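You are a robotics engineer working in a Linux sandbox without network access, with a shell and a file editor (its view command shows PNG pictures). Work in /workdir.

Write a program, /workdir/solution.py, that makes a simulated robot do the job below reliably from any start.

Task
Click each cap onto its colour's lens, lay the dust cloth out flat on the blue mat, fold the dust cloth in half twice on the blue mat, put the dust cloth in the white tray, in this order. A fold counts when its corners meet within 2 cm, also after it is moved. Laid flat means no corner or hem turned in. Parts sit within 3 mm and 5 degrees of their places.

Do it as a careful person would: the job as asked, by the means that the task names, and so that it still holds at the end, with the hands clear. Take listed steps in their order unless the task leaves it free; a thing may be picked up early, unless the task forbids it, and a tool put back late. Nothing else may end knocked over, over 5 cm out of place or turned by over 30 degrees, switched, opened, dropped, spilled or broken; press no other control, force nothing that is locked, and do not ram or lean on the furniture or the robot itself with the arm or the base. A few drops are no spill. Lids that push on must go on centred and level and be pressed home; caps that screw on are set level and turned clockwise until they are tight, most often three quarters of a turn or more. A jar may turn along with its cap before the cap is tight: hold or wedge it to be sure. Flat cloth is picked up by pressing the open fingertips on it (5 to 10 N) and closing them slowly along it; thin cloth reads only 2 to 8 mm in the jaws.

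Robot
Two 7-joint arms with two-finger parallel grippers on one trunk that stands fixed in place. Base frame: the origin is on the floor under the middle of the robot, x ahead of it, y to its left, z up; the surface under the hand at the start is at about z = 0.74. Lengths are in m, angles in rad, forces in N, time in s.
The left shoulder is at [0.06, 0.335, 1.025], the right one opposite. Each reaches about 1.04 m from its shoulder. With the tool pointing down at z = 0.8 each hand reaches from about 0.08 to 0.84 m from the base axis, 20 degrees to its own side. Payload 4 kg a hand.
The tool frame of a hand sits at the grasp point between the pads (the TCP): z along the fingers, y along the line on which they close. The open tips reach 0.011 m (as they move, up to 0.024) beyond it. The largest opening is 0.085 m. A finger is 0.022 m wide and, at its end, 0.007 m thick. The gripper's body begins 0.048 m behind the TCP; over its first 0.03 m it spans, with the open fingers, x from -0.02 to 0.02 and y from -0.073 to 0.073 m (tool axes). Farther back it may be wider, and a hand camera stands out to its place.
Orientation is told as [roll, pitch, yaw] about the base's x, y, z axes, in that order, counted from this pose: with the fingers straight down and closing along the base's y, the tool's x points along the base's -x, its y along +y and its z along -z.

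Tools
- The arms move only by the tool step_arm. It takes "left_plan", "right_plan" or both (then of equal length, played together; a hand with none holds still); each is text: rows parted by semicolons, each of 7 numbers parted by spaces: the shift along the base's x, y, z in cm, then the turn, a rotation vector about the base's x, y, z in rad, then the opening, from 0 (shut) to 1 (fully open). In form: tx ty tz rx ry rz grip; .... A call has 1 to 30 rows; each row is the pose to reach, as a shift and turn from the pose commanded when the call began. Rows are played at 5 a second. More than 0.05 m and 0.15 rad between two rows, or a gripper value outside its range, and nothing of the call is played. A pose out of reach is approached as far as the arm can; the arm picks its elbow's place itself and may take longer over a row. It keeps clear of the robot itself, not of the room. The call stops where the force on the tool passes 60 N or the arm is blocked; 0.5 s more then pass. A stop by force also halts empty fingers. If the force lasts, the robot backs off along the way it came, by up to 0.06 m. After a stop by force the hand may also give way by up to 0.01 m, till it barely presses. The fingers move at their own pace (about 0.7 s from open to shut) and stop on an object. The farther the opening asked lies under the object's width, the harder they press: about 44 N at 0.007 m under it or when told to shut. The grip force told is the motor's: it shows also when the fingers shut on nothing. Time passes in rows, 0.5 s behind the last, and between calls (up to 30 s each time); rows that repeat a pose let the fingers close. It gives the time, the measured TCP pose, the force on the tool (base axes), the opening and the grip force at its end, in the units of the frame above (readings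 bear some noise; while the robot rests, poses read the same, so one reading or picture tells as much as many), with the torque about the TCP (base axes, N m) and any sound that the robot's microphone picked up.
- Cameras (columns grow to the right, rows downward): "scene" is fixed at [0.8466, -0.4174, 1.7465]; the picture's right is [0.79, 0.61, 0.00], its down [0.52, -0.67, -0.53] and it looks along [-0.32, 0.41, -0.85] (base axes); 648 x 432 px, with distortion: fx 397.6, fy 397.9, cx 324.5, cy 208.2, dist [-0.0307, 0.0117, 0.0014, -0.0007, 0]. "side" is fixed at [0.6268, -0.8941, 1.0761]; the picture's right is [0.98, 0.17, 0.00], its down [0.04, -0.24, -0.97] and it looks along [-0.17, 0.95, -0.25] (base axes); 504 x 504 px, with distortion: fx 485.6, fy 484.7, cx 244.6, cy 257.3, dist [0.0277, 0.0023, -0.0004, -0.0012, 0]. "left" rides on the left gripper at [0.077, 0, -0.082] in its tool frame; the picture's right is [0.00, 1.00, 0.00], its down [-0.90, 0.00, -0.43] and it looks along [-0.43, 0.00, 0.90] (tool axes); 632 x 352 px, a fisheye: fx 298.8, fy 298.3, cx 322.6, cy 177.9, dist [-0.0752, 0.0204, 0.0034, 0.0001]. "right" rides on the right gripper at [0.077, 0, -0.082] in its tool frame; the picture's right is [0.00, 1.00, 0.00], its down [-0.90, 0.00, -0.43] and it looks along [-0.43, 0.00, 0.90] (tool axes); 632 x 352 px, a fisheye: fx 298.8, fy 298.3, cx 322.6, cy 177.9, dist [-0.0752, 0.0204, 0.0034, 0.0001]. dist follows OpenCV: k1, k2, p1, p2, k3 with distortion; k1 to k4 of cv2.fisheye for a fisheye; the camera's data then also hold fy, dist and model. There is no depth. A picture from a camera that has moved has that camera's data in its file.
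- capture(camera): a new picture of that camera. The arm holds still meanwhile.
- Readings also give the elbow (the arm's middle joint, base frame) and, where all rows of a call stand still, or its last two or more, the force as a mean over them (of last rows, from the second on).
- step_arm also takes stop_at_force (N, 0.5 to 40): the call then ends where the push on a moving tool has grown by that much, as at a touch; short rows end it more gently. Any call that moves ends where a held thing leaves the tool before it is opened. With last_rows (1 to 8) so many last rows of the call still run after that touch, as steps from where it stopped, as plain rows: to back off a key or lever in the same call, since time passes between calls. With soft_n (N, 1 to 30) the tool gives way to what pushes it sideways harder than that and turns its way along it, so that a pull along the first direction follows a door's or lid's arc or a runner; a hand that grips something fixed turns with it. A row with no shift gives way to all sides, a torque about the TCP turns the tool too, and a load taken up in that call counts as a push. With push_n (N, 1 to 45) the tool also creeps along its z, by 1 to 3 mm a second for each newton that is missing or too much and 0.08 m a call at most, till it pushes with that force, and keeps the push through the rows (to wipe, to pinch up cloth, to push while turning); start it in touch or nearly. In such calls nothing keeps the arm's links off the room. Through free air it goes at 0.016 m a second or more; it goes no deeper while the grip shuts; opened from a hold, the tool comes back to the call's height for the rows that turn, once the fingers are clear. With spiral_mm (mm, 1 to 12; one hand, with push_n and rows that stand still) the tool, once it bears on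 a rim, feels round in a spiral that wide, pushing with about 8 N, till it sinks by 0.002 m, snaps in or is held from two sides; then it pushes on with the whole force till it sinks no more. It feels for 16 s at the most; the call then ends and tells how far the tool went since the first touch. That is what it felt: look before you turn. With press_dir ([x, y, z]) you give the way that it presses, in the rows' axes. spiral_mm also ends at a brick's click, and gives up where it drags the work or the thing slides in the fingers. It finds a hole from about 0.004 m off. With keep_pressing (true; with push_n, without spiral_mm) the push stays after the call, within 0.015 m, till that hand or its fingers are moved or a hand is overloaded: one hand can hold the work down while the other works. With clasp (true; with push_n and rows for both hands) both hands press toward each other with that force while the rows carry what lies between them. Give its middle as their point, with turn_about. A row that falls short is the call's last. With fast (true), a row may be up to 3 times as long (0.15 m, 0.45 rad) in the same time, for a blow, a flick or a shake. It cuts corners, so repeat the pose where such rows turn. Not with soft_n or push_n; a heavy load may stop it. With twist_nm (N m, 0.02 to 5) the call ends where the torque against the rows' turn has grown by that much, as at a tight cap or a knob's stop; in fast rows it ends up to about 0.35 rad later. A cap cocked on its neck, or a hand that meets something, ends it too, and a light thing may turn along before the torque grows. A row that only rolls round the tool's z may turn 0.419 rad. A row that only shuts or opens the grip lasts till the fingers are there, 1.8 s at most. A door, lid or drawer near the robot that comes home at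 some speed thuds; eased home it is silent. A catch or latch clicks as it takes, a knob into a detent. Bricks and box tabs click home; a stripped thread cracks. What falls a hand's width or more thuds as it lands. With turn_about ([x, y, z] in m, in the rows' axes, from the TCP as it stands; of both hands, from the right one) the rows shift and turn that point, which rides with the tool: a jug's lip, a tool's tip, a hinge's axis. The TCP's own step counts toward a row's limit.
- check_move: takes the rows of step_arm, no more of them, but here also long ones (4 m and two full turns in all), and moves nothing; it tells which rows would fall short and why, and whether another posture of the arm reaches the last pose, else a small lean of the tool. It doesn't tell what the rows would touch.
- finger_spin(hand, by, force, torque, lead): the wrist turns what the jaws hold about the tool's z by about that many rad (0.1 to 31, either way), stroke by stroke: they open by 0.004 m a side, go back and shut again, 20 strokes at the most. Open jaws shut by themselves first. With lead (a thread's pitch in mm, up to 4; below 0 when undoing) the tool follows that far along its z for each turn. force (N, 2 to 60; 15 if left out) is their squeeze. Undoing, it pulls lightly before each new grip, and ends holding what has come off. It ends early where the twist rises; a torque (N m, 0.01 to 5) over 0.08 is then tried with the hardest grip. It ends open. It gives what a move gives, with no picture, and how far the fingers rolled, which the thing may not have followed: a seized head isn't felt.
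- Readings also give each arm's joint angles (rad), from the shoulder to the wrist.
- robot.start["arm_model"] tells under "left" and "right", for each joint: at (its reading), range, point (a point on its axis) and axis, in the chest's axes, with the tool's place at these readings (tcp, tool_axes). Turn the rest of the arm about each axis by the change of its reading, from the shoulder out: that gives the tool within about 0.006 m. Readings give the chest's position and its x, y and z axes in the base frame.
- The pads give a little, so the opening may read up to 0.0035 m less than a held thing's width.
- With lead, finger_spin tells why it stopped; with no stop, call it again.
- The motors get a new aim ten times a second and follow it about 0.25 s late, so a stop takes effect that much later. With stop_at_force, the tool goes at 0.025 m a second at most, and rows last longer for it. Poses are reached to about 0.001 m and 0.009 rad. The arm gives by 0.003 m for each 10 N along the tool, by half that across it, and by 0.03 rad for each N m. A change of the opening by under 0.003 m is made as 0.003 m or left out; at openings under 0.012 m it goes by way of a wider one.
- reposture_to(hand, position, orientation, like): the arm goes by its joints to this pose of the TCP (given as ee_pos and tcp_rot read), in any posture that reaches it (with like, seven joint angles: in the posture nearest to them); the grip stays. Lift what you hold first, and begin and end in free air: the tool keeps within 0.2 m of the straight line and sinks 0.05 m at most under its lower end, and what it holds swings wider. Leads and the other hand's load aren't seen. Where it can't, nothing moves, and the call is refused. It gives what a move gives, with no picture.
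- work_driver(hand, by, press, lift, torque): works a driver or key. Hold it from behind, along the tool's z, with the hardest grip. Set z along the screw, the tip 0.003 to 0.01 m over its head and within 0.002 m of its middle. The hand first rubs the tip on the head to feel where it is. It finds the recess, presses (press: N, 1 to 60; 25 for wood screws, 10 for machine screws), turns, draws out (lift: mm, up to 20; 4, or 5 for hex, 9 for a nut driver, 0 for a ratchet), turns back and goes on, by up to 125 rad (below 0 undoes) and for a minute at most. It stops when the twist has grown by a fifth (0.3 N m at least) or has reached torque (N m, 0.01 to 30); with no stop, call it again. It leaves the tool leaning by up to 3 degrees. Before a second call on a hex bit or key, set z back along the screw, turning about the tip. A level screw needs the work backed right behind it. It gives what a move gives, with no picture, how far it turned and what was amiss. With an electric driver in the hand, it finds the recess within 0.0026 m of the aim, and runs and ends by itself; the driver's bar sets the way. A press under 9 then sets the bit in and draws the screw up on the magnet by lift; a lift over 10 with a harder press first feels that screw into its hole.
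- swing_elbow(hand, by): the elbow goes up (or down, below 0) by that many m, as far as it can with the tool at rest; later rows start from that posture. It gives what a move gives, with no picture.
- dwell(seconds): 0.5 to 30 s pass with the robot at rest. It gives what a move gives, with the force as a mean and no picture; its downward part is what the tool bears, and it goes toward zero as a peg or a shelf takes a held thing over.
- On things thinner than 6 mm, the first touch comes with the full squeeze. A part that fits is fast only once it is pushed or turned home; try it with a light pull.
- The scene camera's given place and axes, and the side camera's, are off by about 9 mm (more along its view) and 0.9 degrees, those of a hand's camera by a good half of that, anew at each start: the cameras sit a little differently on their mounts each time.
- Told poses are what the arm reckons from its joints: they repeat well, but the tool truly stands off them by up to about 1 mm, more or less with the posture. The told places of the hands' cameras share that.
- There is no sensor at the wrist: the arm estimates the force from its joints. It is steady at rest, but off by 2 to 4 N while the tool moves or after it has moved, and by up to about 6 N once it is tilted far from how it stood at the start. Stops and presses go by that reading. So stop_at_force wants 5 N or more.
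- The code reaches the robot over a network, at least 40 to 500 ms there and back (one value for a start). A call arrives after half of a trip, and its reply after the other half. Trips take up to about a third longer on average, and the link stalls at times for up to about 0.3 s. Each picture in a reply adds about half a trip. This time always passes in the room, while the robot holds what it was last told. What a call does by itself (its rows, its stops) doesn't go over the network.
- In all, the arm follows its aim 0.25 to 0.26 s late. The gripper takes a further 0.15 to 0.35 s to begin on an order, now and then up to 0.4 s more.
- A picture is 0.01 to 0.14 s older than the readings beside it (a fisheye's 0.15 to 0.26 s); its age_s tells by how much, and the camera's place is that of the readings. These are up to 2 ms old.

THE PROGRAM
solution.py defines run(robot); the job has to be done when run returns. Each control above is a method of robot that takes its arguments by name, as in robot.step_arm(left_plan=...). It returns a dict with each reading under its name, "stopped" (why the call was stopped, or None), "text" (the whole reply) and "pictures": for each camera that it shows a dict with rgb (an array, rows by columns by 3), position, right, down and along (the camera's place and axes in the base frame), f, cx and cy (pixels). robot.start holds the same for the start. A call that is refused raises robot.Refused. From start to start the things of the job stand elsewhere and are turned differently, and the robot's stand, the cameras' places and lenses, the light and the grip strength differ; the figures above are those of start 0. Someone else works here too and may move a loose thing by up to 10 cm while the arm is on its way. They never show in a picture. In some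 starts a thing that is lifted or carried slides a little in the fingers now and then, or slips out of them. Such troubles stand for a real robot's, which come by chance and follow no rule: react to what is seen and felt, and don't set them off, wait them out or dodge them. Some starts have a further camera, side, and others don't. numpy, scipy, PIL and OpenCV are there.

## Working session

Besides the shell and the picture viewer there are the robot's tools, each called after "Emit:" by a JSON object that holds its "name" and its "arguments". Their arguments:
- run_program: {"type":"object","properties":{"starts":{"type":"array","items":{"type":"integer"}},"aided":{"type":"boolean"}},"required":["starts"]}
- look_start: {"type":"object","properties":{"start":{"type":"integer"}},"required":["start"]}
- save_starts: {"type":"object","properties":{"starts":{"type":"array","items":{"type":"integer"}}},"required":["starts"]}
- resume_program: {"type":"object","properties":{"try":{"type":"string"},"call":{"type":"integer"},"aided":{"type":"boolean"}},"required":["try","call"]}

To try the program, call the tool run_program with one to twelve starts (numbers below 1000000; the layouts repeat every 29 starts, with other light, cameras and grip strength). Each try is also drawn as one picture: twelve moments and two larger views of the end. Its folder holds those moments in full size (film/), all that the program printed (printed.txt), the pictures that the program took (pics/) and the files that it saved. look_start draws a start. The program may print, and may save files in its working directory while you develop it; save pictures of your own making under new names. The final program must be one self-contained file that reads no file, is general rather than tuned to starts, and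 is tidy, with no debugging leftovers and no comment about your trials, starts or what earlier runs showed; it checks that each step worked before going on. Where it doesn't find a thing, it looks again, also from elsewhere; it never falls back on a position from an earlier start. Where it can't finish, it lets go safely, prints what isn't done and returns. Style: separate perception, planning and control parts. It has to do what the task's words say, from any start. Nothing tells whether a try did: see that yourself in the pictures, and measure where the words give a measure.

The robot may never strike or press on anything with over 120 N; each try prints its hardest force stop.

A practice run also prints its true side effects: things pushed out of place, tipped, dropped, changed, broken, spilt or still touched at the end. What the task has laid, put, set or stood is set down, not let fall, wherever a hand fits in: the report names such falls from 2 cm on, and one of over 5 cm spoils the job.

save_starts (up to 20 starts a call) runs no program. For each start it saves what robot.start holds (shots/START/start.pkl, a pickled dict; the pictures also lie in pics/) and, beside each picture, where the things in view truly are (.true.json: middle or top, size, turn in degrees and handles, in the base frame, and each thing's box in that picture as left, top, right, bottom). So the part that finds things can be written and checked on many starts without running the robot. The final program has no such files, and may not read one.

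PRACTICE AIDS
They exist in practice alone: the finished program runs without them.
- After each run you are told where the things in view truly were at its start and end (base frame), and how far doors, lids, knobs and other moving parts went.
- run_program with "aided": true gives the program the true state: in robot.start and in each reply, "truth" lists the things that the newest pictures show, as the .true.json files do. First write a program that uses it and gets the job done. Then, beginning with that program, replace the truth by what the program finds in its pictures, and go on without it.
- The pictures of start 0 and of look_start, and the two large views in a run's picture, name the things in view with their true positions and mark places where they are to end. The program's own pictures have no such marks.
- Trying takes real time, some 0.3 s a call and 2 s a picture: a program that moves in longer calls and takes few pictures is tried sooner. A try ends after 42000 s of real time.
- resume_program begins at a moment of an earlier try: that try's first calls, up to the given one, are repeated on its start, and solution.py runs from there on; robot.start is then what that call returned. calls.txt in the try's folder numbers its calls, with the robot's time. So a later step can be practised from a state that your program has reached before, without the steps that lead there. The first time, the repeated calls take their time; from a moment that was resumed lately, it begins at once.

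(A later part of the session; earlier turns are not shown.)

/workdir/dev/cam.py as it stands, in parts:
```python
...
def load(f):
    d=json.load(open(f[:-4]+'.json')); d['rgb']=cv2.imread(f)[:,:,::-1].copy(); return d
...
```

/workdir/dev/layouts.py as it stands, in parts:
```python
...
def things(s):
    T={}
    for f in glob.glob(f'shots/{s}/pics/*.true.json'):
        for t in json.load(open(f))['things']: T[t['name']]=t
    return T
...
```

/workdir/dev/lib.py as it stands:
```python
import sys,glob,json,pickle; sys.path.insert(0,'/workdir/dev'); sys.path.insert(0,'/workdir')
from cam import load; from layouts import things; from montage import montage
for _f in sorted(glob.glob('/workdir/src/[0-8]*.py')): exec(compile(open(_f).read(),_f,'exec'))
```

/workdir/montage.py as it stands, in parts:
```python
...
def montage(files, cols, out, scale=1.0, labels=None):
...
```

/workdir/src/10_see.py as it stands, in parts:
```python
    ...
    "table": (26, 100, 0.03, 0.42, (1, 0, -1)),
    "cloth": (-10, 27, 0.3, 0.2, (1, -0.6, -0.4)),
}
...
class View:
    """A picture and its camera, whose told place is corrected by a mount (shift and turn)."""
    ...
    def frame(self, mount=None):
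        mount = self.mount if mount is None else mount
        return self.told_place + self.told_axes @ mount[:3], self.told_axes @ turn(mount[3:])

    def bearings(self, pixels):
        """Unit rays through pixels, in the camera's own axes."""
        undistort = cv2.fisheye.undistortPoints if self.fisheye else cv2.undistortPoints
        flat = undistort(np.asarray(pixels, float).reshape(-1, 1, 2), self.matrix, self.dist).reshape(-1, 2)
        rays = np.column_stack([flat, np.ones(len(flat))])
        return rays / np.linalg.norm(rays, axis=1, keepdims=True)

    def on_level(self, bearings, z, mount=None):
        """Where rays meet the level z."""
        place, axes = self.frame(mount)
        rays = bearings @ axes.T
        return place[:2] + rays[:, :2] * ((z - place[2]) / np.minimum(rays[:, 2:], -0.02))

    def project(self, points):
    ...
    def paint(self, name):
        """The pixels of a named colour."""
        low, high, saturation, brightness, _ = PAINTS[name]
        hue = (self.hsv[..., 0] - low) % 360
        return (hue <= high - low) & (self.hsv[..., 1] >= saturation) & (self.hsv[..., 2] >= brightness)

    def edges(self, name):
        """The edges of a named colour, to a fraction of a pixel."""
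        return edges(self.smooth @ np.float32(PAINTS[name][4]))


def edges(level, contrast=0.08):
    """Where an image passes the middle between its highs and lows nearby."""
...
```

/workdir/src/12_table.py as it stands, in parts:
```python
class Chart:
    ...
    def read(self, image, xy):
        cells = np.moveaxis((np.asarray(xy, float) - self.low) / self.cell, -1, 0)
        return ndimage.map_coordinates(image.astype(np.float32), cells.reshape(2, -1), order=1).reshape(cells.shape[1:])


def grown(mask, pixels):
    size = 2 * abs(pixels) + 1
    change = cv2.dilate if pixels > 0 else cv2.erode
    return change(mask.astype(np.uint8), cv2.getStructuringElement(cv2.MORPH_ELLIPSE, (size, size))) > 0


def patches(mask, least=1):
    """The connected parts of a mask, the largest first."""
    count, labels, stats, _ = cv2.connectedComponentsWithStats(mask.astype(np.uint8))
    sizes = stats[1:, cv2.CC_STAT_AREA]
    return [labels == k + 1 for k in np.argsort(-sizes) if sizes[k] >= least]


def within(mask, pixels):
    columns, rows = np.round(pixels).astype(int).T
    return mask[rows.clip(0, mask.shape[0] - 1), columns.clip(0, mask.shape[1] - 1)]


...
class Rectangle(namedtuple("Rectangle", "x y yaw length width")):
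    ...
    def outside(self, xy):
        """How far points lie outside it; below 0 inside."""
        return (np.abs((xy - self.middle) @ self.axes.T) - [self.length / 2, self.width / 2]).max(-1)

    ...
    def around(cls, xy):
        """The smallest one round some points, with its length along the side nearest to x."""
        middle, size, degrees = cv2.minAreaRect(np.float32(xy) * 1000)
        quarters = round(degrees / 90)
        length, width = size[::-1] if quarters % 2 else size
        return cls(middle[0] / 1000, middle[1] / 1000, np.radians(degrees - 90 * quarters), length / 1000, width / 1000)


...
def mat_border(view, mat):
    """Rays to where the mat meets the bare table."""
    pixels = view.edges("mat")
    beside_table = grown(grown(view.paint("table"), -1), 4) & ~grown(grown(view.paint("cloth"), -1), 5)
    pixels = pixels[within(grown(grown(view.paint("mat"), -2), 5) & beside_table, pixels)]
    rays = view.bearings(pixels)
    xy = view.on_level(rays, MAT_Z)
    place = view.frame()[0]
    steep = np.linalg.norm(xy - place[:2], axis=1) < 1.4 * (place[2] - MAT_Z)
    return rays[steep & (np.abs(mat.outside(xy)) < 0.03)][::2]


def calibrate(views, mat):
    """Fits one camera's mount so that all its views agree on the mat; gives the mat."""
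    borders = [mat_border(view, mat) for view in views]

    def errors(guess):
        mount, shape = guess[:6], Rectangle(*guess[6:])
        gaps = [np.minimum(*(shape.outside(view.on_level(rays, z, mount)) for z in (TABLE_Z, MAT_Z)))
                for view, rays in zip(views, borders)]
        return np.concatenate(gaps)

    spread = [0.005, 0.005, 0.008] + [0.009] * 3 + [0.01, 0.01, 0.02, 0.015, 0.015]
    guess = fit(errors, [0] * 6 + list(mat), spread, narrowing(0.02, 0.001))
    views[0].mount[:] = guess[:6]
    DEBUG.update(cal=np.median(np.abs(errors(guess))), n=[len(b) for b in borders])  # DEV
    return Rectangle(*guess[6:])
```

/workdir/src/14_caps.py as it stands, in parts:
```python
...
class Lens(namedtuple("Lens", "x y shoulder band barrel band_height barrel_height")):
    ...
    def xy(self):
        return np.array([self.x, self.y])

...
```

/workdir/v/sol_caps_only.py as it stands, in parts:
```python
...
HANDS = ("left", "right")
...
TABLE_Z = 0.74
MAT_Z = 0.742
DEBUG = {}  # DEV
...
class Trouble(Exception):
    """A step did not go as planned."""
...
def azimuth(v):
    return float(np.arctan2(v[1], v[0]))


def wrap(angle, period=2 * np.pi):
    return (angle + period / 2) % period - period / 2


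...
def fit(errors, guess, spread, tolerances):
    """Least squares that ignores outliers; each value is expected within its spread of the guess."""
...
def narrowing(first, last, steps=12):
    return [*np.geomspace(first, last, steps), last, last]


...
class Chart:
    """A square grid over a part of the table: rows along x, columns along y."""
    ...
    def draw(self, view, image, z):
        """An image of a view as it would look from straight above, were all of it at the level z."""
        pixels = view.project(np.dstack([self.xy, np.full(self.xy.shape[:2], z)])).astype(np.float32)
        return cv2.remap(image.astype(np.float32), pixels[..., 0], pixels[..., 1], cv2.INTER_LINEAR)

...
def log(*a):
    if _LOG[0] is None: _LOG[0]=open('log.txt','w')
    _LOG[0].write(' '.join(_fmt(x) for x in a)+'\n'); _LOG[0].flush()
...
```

View /workdir/v/m1.png

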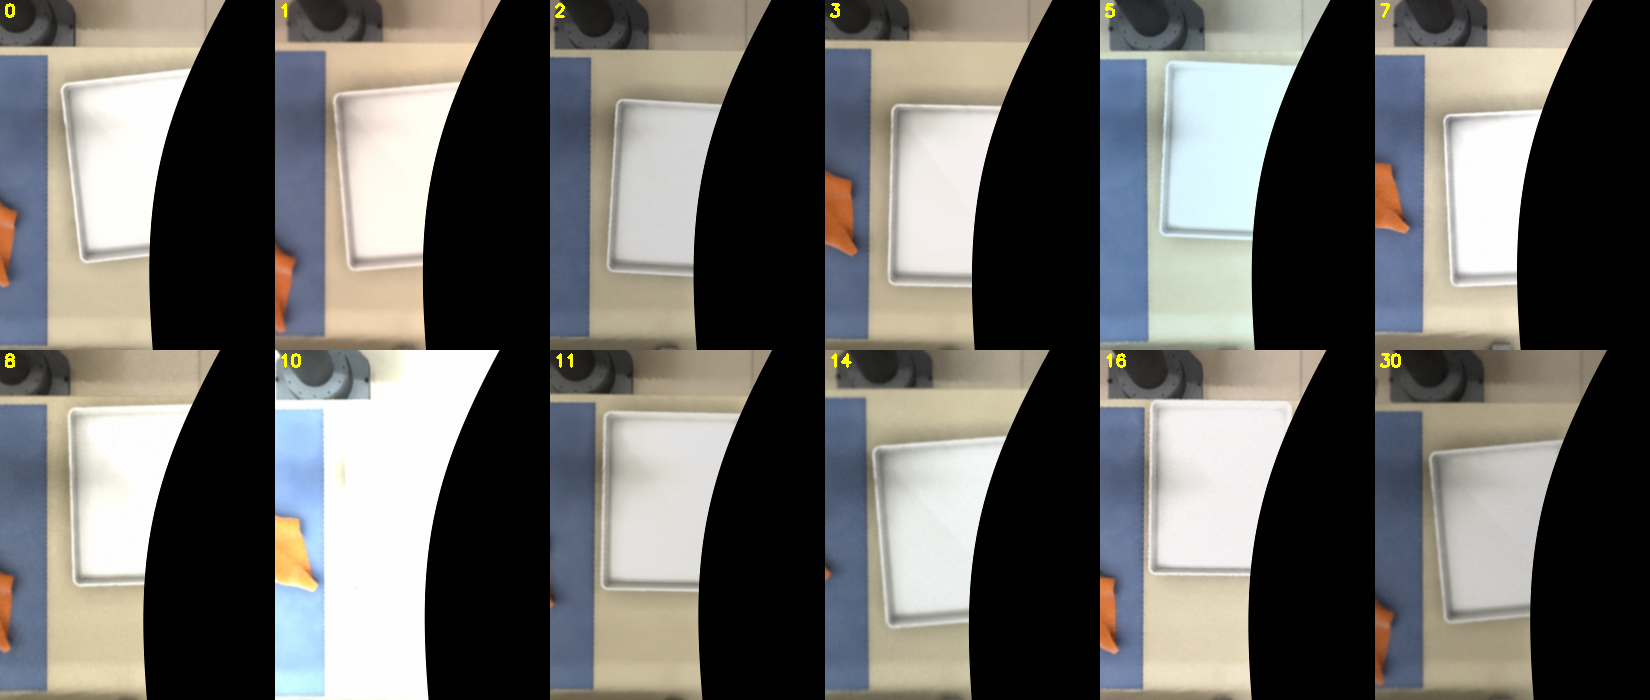

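```bash
cd /workdir; cat > dev/t_scene.py <<'E'
from lib import *
ims=[];lab=[]
for s in range(0,40):
    T=things(s); yc=T['blue mat']['top'][1]
    out=[]
    for cam in ('left','right','scene'):
        v=View(load(f'shots/{s}/pics/000_{cam}.png'),np.zeros(6))
        pts=np.array([[x,y,0.74] for x in np.arange(0.45,0.9,0.02) for y in (yc-0.27,yc+0.265)])
        px=v.project(pts); ok=(px[:,0]>0)&(px[:,0]<v.rgb.shape[1]-1)&(px[:,1]>0)&(px[:,1]<v.rgb.shape[0]-1)
        c=v.rgb[px[ok,1].astype(int),px[ok,0].astype(int)]
        out.append(np.percentile(c,70,axis=0).astype(int).tolist() if len(c) else None)
    if s<24:
        ch=Chart((0.34,yc-0.35),(0.95,yc+0.58),0.0034)
        ims.append((ch.draw(v,v.smooth,0.745)[:,:,::-1]*255).astype(np.uint8).copy()); lab.append(str(s))
    if max(o[1] for o in out if o)>225: print(s,out)
montage(ims,6,'v/m1.png',1,lab)
E
python3 dev/t_scene.py
```

```text
6 [[247, 231, 195], [175, 159, 142], [185, 170, 146]]
10 [[255, 255, 255], [229, 213, 181], [195, 191, 166]]
16 [[227, 213, 184], [243, 231, 205], [198, 186, 160]]
17 [[181, 166, 139], [231, 227, 201], [183, 174, 149]]
33 [[254, 250, 220], [199, 189, 164], [177, 146, 136]]
36 [[233, 228, 196], [199, 191, 162], [204, 189, 163]]
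```

View /workdir/v/m1.png

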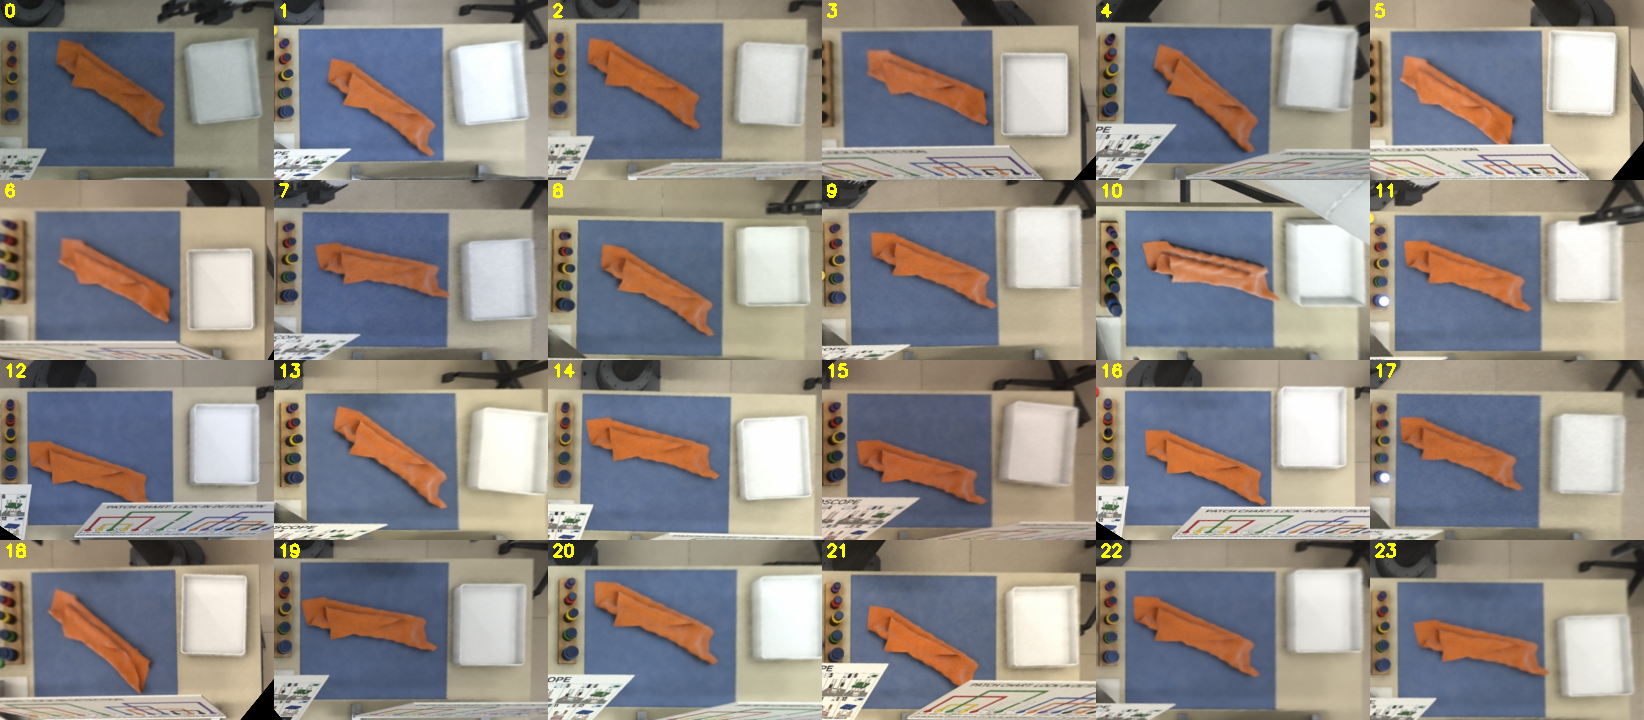

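```bash
cd /workdir; ls runs/004_start0/pics/*.png runs/010_start0/pics/*.png; cat > dev/t_b2.py <<'E'
from lib import *
ims=[];lab=[]
for s,f in ((0,'shots/0/pics/000_left.png'),(0,'shots/0/pics/000_scene.png'))+tuple((s,sorted(glob.glob(f'runs/041_start{s}/pics/*right.png'))[k]) for s,k in ((3,1),(3,2),(3,3),(3,4))):
    c=np.array(things(s)['dust cloth']['own_corners']); v=View(load(f),np.zeros(6))
    m=(c[0]+c[1])[:2]/2
    ch=Chart(m-[0.12,0.1],m+[0.12,0.14],0.0006)
    im=(ch.draw(v,v.smooth,0.745)[:,:,::-1]*255).astype(np.uint8).copy()
    for k in (0,1):
        q=(c[k,:2]-ch.low)/ch.cell; cv2.circle(im,(int(q[1]),int(q[0])),4,(255,255,255),1)
    ims.append(im); lab.append(f[-13:-4])
montage(ims,3,'v/m1.png',1,lab)
E
python3 dev/t_b2.py
```

```text
runs/004_start0/pics/000_left.png
runs/004_start0/pics/000_right.png
runs/004_start0/pics/000_scene.png
runs/004_start0/pics/000_side.png
runs/004_start0/pics/007_right.png
runs/004_start0/pics/009_right.png
runs/004_start0/pics/010_side.png
runs/004_start0/pics/016_left.png
runs/004_start0/pics/018_left.png
runs/004_start0/pics/019_side.png
runs/010_start0/pics/021_side.png
runs/010_start0/pics/025_side.png
runs/010_start0/pics/026_left.png
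runs/010_start0/pics/027_right.png
runs/010_start0/pics/029_side.png
runs/010_start0/pics/032_left.png
runs/010_start0/pics/033_right.png
```

View /workdir/v/m1.png

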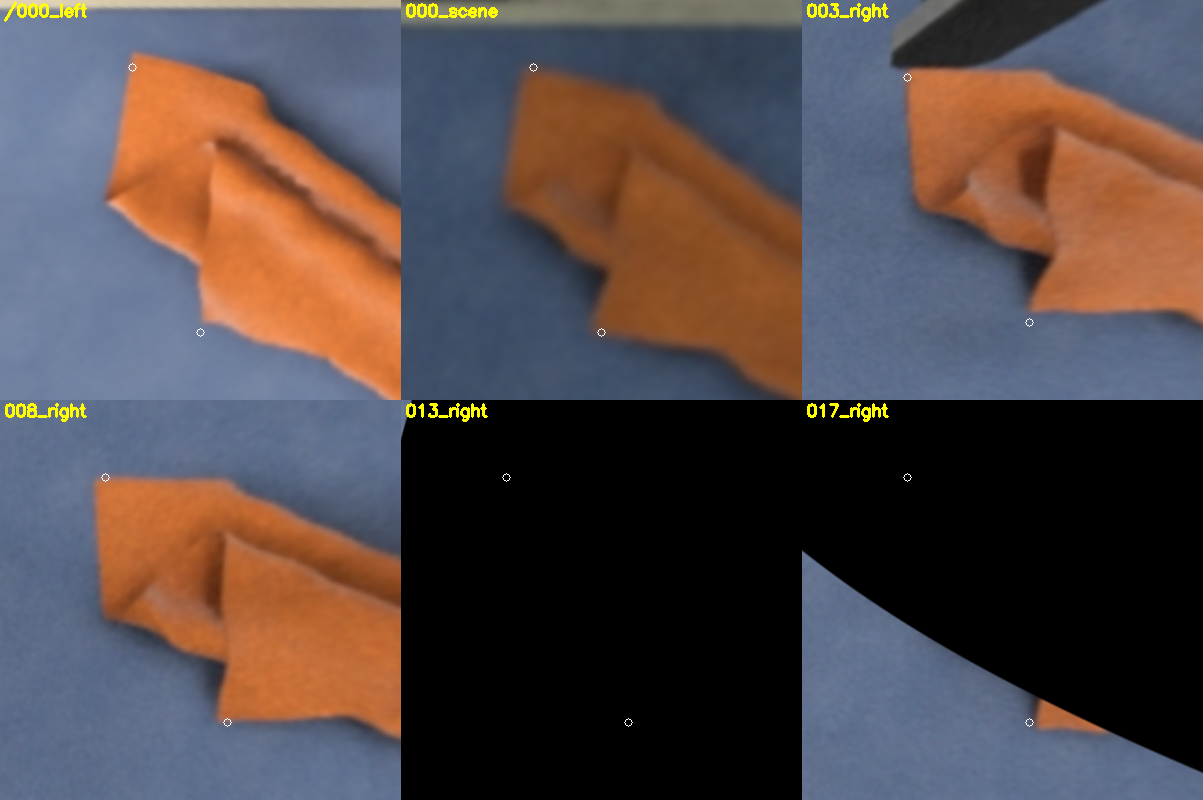

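```bash
cd /workdir; python3 - <<'E'
import re
s=open('src/10_see.py').read()
s=s.replace('"cloth": (-10, 27, 0.3, 0.2, (1, -0.6, -0.4)),','"cloth": (-10, 48, 0.46, 0.2, (1, -0.2, -0.8)),')
open('src/10_see.py','w').write(s)
s=open('src/12_table.py').read()
s=s.replace("(np.abs(mat.outside(xy)) < 0.03)][::2]","(np.abs(mat.outside(xy)) < 0.04)][::2]")
s=s.replace('''def calibrate(views, mat):
    """Fits one camera's mount so that all its views agree on the mat; gives the mat."""''','''def calibrate(views, mat, doubt=0.01):
    """Fits one camera's mount so that all its views agree on a mat, known to within some doubt; gives the mat."""''')
s=s.replace("[0.009] * 3 + [0.01, 0.01, 0.02, 0.015, 0.015]","[0.009] * 3 + [doubt * share for share in (1, 1, 2, 1.5, 1.5)]")
s+='''

def table_front(views, mat):
    """The x of the table's front edge: where the colour next changes on the way from the mat to the robot."""
    front = mat.x - mat.length / 2
    chart = Chart((front - 0.07, mat.y - mat.width / 2), (front - 0.003, mat.y + mat.width / 2), 0.001)
    change = 0
    for view in views:
        place = view.frame()[0]
        if abs(place[0] - front) < place[2] - TABLE_Z:
            seen = chart.draw(view, view.smooth, TABLE_Z)
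            on_table = (chart.draw(view, view.paint("table"), TABLE_Z)[-5:] > 0.99).all(0) & seen.any(2).all(0)
            steps = np.linalg.norm(ndimage.gaussian_filter1d(seen, 1, axis=0, order=1), axis=2)
            change = change + np.minimum(steps[:, on_table], 0.02).sum(1)
    DEBUG["front"] = change  # DEV
    return chart.low[0] + chart.cell * np.argmax(change[:-4]) if np.max(change) > 1 else None
'''
open('src/12_table.py','w').write(s)
E
cat > src/18_tray.py <<'E'


# ---------------------------------------------------------------------------
# Perception: the tray
# ---------------------------------------------------------------------------

TRAY_SIZE = (0.265, 0.215)
TRAY_FLOOR_Z = 0.744
TRAY_RIM_Z = 0.77


def whiteness(view, mat):
    """How much less yellow than the table round the mat each pixel is; 0 for what is dark, blue or orange."""
    red, green, blue = cv2.split(view.smooth + 0.01)
    tint = np.log(2 * blue / (red + green))
    chart = Chart(mat.middle - 0.3, mat.middle + 0.3, 0.004)
    strip = (np.abs(mat.outside(chart.xy) - 0.009) < 0.004) & (chart.draw(view, view.paint("table"), TABLE_Z) > 0.99)
    if strip.sum() < 20:
        return np.zeros_like(tint)
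    tint -= np.median(chart.draw(view, tint, TABLE_Z)[strip])
    return tint.clip(0) * (tint < 0.5) * (view.brightness > 0.55)


def find_tray(view, mat):
    """The white box beside the mat, and the share of its outline that the view confirms."""
    white = whiteness(view, mat)
    chart = Chart(mat.middle + [-0.28, 0.1], mat.middle + [0.28, 0.75], 0.004)
    seen = (chart.draw(view, white, TRAY_RIM_Z) > 0.1) & (mat.outside(chart.xy) > 0)
    found = patches(grown(grown(seen, -3), 3), 0.3 * np.prod(TRAY_SIZE) / chart.cell ** 2)
    if not found:
        return None, 0
    rough = Rectangle.around(chart.xy[found[0]])
    pixels = edges(np.minimum(white, 0.25), 0.09)
    pixels = pixels[within(grown(view.paint("table") & (white < 0.06), 3), pixels)]
    rays = view.bearings(pixels)
    rays = rays[np.abs(rough.outside(view.on_level(rays, TRAY_RIM_Z))) < 0.05]
    levels = [view.on_level(rays, z) for z in np.linspace(TABLE_Z, TRAY_RIM_Z, 4)]

    def errors(guess):
        return np.min([Rectangle(*guess).outside(xy) for xy in levels], 0)

    tray = Rectangle(*fit(errors, [*rough[:3], *TRAY_SIZE], [0.03, 0.03, 0.1, 0.001, 0.001], narrowing(0.03, 0.002)))
    confirmed = levels[-1][np.abs(errors(tray)) < 0.004] - tray.middle
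    sectors = np.bincount((np.arctan2(*confirmed.T) % (2 * np.pi) * 12 / np.pi).astype(int), minlength=24)
    return tray, np.mean(sectors >= 4)
E
cat > dev/t_tray.py <<'E'
from lib import *
def err(s,tray,q):
    t=things(s)['white tray']; tp=t.get('top') or t.get('centre')
    return 'none' if tray is None else '%.0f %.0f %.1f q%.2f'%(1000*(tray.x-tp[0]),1000*(tray.y-tp[1]),np.degrees(wrap(tray.yaw-np.radians(t['yaw']),np.pi/2)),q)
out=[]
for s in range(40):
    yc=things(s)['blue mat']['top'][1]; mat=Rectangle(0.675,yc,0,0.46,0.5)
    v=View(load(f'shots/{s}/pics/000_scene.png'),np.zeros(6)); calibrate([v],mat,0.0001)
    out.append('%d: %s'%(s,err(s,*find_tray(v,mat))))
print(' | '.join(out))
for s in (0,1,2,3,5,7,8,10,11,14,16,30):
    yc=things(s)['blue mat']['top'][1]; mat=Rectangle(0.675,yc,0,0.46,0.5); o=[]
    for h in HANDS:
        M=np.zeros(6); V=[View(load(f),M) for f in sorted(glob.glob(f'runs/041_start{s}/pics/*{h}.png'))]; m=calibrate(V,mat)
        e=table_front(V,m); c=DEBUG['front']
        o.append('%s edge %s gap %s peak %.1f/%.1f y%.0f'%(h[0],e and '%.3f'%e,e and '%.0f'%(1000*(m.x-m.length/2-e)),np.max(c),np.median(c),1000*(m.y-yc)))
        if h=='left': o.append(err(s,*max([find_tray(v,m) for v in V],key=lambda t:t[1])))
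    print(s,o)
E
python3 dev/t_tray.py
```

```text
0: -0 4 -0.7 q1.00 | 1: -1 5 -0.1 q1.00 | 2: -2 3 -0.4 q1.00 | 3: -3 0 0.2 q1.00 | 4: -2 8 -0.6 q0.62 | 5: -2 0 0.3 q1.00 | 6: -1 -2 0.1 q1.00 | 7: -1 7 -0.1 q1.00 | 8: 1 9 -0.9 q0.75 | 9: -1 2 -0.4 q0.75 | 10: -7 96 1.3 q0.12 | 11: 1 2 -0.0 q0.62 | 12: -2 4 0.5 q1.00 | 13: -1 12 0.3 q0.96 | 14: -1 3 -0.1 q1.00 | 15: -2 6 -1.2 q0.79 | 16: -2 3 -0.2 q0.92 | 17: -0 8 -0.1 q1.00 | 18: -1 -12 -0.3 q0.54 | 19: -2 4 -0.3 q1.00 | 20: -2 37 0.2 q1.00 | 21: -1 7 -0.3 q0.79 | 22: 0 3 0.1 q0.79 | 23: 34 7 -0.7 q0.88 | 24: -1 5 0.0 q1.00 | 25: -8 51 -0.5 q0.42 | 26: -0 4 0.2 q0.67 | 27: -1 4 -0.3 q1.00 | 28: -2 2 -0.4 q1.00 | 29: -2 3 -0.4 q1.00 | 30: 0 2 0.1 q0.79 | 31: 5 44 -1.6 q0.46 | 32: -1 37 0.8 q1.00 | 33: -0 4 -0.7 q1.00 | 34: -2 4 0.1 q0.92 | 35: 1 0 -0.0 q1.00 | 36: 0 3 -0.1 q0.75 | 37: -2 5 0.1 q1.00 | 38: -0 0 -0.4 q1.00 | 39: -5 -10 0.5 q0.62
0 ['l edge 0.432 gap 13 peak 24.3/6.4 y-0', '-1 -0 -0.5 q1.00', 'r edge 0.434 gap 12 peak 23.5/4.4 y-1']
1 ['l edge 0.432 gap 13 peak 28.7/6.0 y3', '-2 3 0.2 q1.00', 'r edge 0.430 gap 13 peak 19.5/4.4 y2']
2 ['l edge 0.432 gap 13 peak 31.9/7.1 y-1', '-0 0 -0.0 q0.92', 'r edge 0.432 gap 13 peak 16.3/4.3 y-0']
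3 ['l edge 0.434 gap 12 peak 30.8/7.9 y1', '1 2 0.1 q1.00', 'r edge 0.432 gap 14 peak 22.4/5.9 y1']
5 ['l edge 0.433 gap 13 peak 2.5/0.5 y3', '0 3 0.2 q0.96', 'r edge 0.433 gap 13 peak 23.0/7.1 y2']
7 ['l edge 0.432 gap 13 peak 30.9/7.6 y2', '-1 2 -0.0 q0.92', 'r edge 0.433 gap 13 peak 15.4/3.5 y0']
8 ['l edge 0.433 gap 13 peak 31.6/9.7 y-1', '2 3 -0.1 q1.00', 'r edge 0.433 gap 14 peak 16.8/4.2 y-0']
10 ['l edge None gap None peak 0.0/0.0 y-1', '54 -2 -0.3 q0.21', 'r edge 0.432 gap 13 peak 22.5/6.3 y0']
11 ['l edge 0.434 gap 12 peak 26.2/6.0 y-1', '2 -0 0.1 q1.00', 'r edge 0.434 gap 12 peak 15.1/3.9 y-0']
14 ['l edge 0.432 gap 13 peak 30.2/6.7 y-1', '-1 0 0.2 q1.00', 'r edge 0.433 gap 13 peak 23.6/6.7 y-0']
16 ['l edge 0.436 gap 12 peak 23.5/6.5 y1', '2 -0 -0.4 q1.00', 'r edge 0.436 gap 13 peak 16.2/4.6 y0']
30 ['l edge 0.433 gap 13 peak 29.6/7.2 y1', '-1 3 0.4 q0.92', 'r edge 0.434 gap 12 peak 24.0/4.8 y2']
```

```bash
cd /workdir; cat > src/16_cloth.py <<'E'


# ---------------------------------------------------------------------------
# Perception: the cloth
# ---------------------------------------------------------------------------

CLOTH_SIZE = np.array([0.39, 0.30])
# A corner of an outline: the azimuths of its edges, counter-clockwise ahead and behind, and how far from square it is.
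Corner = namedtuple("Corner", "xy ahead behind flaw")


def cloth_and_bare(view):
    """The pixels that surely show the cloth, and those that surely show what it lies on."""
    cloth, mat = view.paint("cloth"), view.paint("mat")
    lit = view.hsv[..., 2] > 0.7 * np.median(np.append(view.hsv[..., 2][mat], 0.4))
    return cloth, (mat | view.paint("table") & (view.hsv[..., 1] < 0.33)) & lit


class Outline:
    """The cloth's outline from above, as some views agree on it."""

    def __init__(self, views, mat):
        self.chart = chart = Chart(mat.middle - [0.36, 0.42], mat.middle + [0.26, 0.62], 0.002)
        drawn = np.max([chart.draw(view, np.dstack(cloth_and_bare(view)), MAT_Z) for view in views], 0)
        found = patches(grown(grown((drawn[..., 0] > 0.3) & (drawn[..., 1] < 0.8), -1), 1), 1500)
        if not found:
            raise Trouble("the cloth is not in sight")
        self.mask = ndimage.binary_fill_holes(grown(grown(found[0], 2), -2))
        self.area = self.mask.sum() * chart.cell ** 2
        self.depths = chart.cell * np.where(self.mask, ndimage.distance_transform_edt(self.mask) - 0.5,
                                            0.5 - ndimage.distance_transform_edt(~self.mask))
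        cells = max(cv2.findContours(np.uint8(self.mask), cv2.RETR_EXTERNAL, cv2.CHAIN_APPROX_NONE)[0], key=len)
        self.border = evenly(chart.place(cells[:, 0, ::-1]), chart.cell)
        self.rim = np.vstack([self.rim_in(view) for view in views])

    def depth(self, xy):
        """How far points lie inside the outline; below 0 outside."""
        return self.chart.read(self.depths, np.clip(xy, self.chart.xy[0, 0], self.chart.xy[-1, -1]))

    def rim_in(self, view):
        """The exact points where a view shows the cloth ending on what it lies on."""
        cloth, bare = cloth_and_bare(view)
        pixels = view.edges("cloth")
        pixels = pixels[within(grown(cloth, 3) & grown(bare, 4), pixels)]
        xy = view.on_level(view.bearings(pixels), MAT_Z + 0.002) if len(pixels) else np.zeros((0, 2))
        return xy[np.abs(self.depth(xy)) < 0.005]

    def corners(self):
        """The outline's points that may be corners of the cloth, in counter-clockwise order."""
        ahead, behind = (np.roll(self.border, shift, 0) - self.border for shift in (-10, 10))
        angles = (np.arctan2(*behind.T[::-1]) - np.arctan2(*ahead.T[::-1])) % (2 * np.pi)
        sharpest = (angles == ndimage.minimum_filter1d(angles, 17, mode="wrap")) & (angles < 2.25)
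        found = []
        for index in np.nonzero(sharpest)[0]:
            sides = [line_through(self.border[(index + way * np.arange(3, 15)) % len(angles)]) for way in (1, -1)]
            (first, ahead, bent), (second, behind, more_bent) = sides
            share = np.linalg.lstsq(np.array([ahead, -behind]).T, second - first, rcond=None)[0][0]
            xy = first + share * ahead
            if np.linalg.norm(xy - self.border[index]) > 0.008:
                xy = self.border[index]
            skew = abs(wrap(azimuth(behind) - azimuth(ahead) - np.pi / 2))
            found.append(Corner(xy, azimuth(ahead), azimuth(behind), skew + 200 * (bent + more_bent)))
        return found

    def sheet(self, size, guess=None, beyond=0.0):
        """The rectangle of about this size that fits the part of the outline beyond some x."""
        guess = guess or Rectangle.around(self.border)
        rim = self.rim[self.rim[:, 0] > beyond]
        return Rectangle(*fit(lambda values: Rectangle(*values).outside(rim), [*guess[:3], *size],
                              [0.02, 0.02, 0.1, 0.01, 0.01], narrowing(0.02, 0.002)))

    def matches(self, view):
        """Whether a later view, also one from close by, shows the cloth where it was."""
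        cloth, bare = (mask[::4, ::4].ravel() for mask in cloth_and_bare(view))
        rays = view.bearings(np.argwhere(np.ones(view.hsv[::4, ::4, 0].shape))[:, ::-1] * 4)
        depths = [self.depth(view.on_level(rays, MAT_Z + height)) for height in (0, 0.01, 0.02, 0.03)]
        near = (rays @ view.frame()[1][2] < -0.45) & (np.max(depths, 0) > -0.05)
        wrong = cloth & (np.max(depths, 0) < -0.008) | bare & (depths[0] > 0.008)
        DEBUG["match"] = "%.3f" % ((wrong & near).sum() / ((cloth | bare) & near).sum())  # DEV
        return (wrong & near).sum() < 0.03 * ((cloth | bare) & near).sum()


def evenly(loop, spacing):
    """A closed line smoothed, turned counter-clockwise and evenly spaced."""
    loop = ndimage.gaussian_filter1d(loop, 1, axis=0, mode="wrap")
    if cv2.contourArea(np.float32(loop), oriented=True) < 0:
        loop = loop[::-1]
    loop = np.vstack([loop, loop[:1]])
    way = np.append(0, np.cumsum(np.linalg.norm(np.diff(loop, axis=0), axis=1)))
    return np.column_stack([np.interp(np.arange(0, way[-1], spacing), way, values) for values in loop.T])


def line_through(points):
    """The middle of some points, their direction from the first to the last, and their scatter across it."""
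    middle = points.mean(0)
    _, spreads, (way, _) = np.linalg.svd(points - middle)
    return middle, way * np.sign(way @ (points[-1] - points[0])), spreads[1] / np.sqrt(len(points))
E
cat > dev/t_cor.py <<'E'
from lib import *
ims=[];lab=[]
for s in (0,1,2,3,5,7,8,10,11,14,16,30):
    T=things(s); yc=T['blue mat']['top'][1]; mat=Rectangle(0.675,yc,0,0.46,0.5); W=[]
    for h in HANDS:
        M=np.zeros(6); V=[View(load(f),M) for f in sorted(glob.glob(f'runs/041_start{s}/pics/*{h}.png'))]; calibrate(V,mat); W+=V[:1]
    O=Outline(W,mat); ch=O.chart
    im=(ch.draw(W[0],W[0].smooth,MAT_Z)[:,:,::-1]*255).astype(np.uint8).copy()
    P=lambda xy:tuple(((np.array(xy[:2])-ch.low)/ch.cell)[::-1].round().astype(int).tolist())
    for b in O.border: im[P(b)[::-1]]=(0,255,0)
    c=np.array(T['dust cloth']['own_corners'])[:,:2]; o=[]
    for k in O.corners():
        cv2.circle(im,P(k.xy),3,(255,255,255),1); d=np.linalg.norm(c-k.xy,axis=1)
        o.append('c%d:%.0fmm f%.2f a%.0f'%(d.argmin(),1000*d.min(),k.flaw,np.degrees((k.behind-k.ahead)%(2*np.pi))))
    print(s,o)
    ims.append(im[50:300,70:350]); lab.append(s)
montage(ims,6,'v/m1.png',1,lab)
E
python3 dev/t_cor.py
```

```text
0 ['c0:0mm f0.13 a87', 'c0:87mm f0.55 a115', 'c1:5mm f0.73 a123', 'c2:16mm f1.15 a34', 'c3:75mm f0.46 a80']
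1 ['c0:3mm f0.21 a84', 'c1:87mm f0.27 a91', 'c2:12mm f0.57 a66', 'c3:82mm f0.59 a76']
2 ['c0:0mm f0.22 a86', 'c0:88mm f0.43 a110', 'c1:8mm f0.61 a106', 'c2:17mm f0.55 a69', 'c2:72mm f0.30 a87', 'c3:74mm f1.19 a36']
3 ['c0:2mm f0.12 a87', 'c2:30mm f0.89 a55', 'c3:71mm f0.33 a87']
5 ['c0:4mm f0.10 a90', 'c0:87mm f0.67 a119', 'c2:9mm f0.92 a48', 'c2:70mm f0.97 a120', 'c3:72mm f1.22 a41']
7 ['c0:3mm f0.11 a87', 'c1:90mm f0.35 a101', 'c2:22mm f0.74 a62', 'c3:69mm f0.27 a89']
8 ['c0:5mm f0.20 a86', 'c0:88mm f0.55 a117', 'c2:21mm f0.81 a59', 'c3:76mm f0.44 a77']
10 ['c0:6mm f0.10 a90', 'c0:86mm f0.47 a108', 'c2:26mm f1.22 a36', 'c2:65mm f1.17 a42', 'c3:71mm f1.56 a11']
11 ['c0:2mm f0.20 a85', 'c2:23mm f0.77 a53', 'c3:71mm f0.45 a81']
14 ['c0:1mm f0.18 a85', 'c0:91mm f0.27 a94', 'c1:9mm f0.56 a105', 'c2:19mm f0.89 a54', 'c3:71mm f0.48 a83']
16 ['c0:6mm f0.19 a97', 'c0:88mm f0.69 a125', 'c2:18mm f0.93 a43', 'c3:71mm f0.46 a79']
30 ['c0:1mm f0.21 a85', 'c0:88mm f0.55 a114', 'c2:20mm f1.25 a41', 'c3:74mm f0.27 a91']
```

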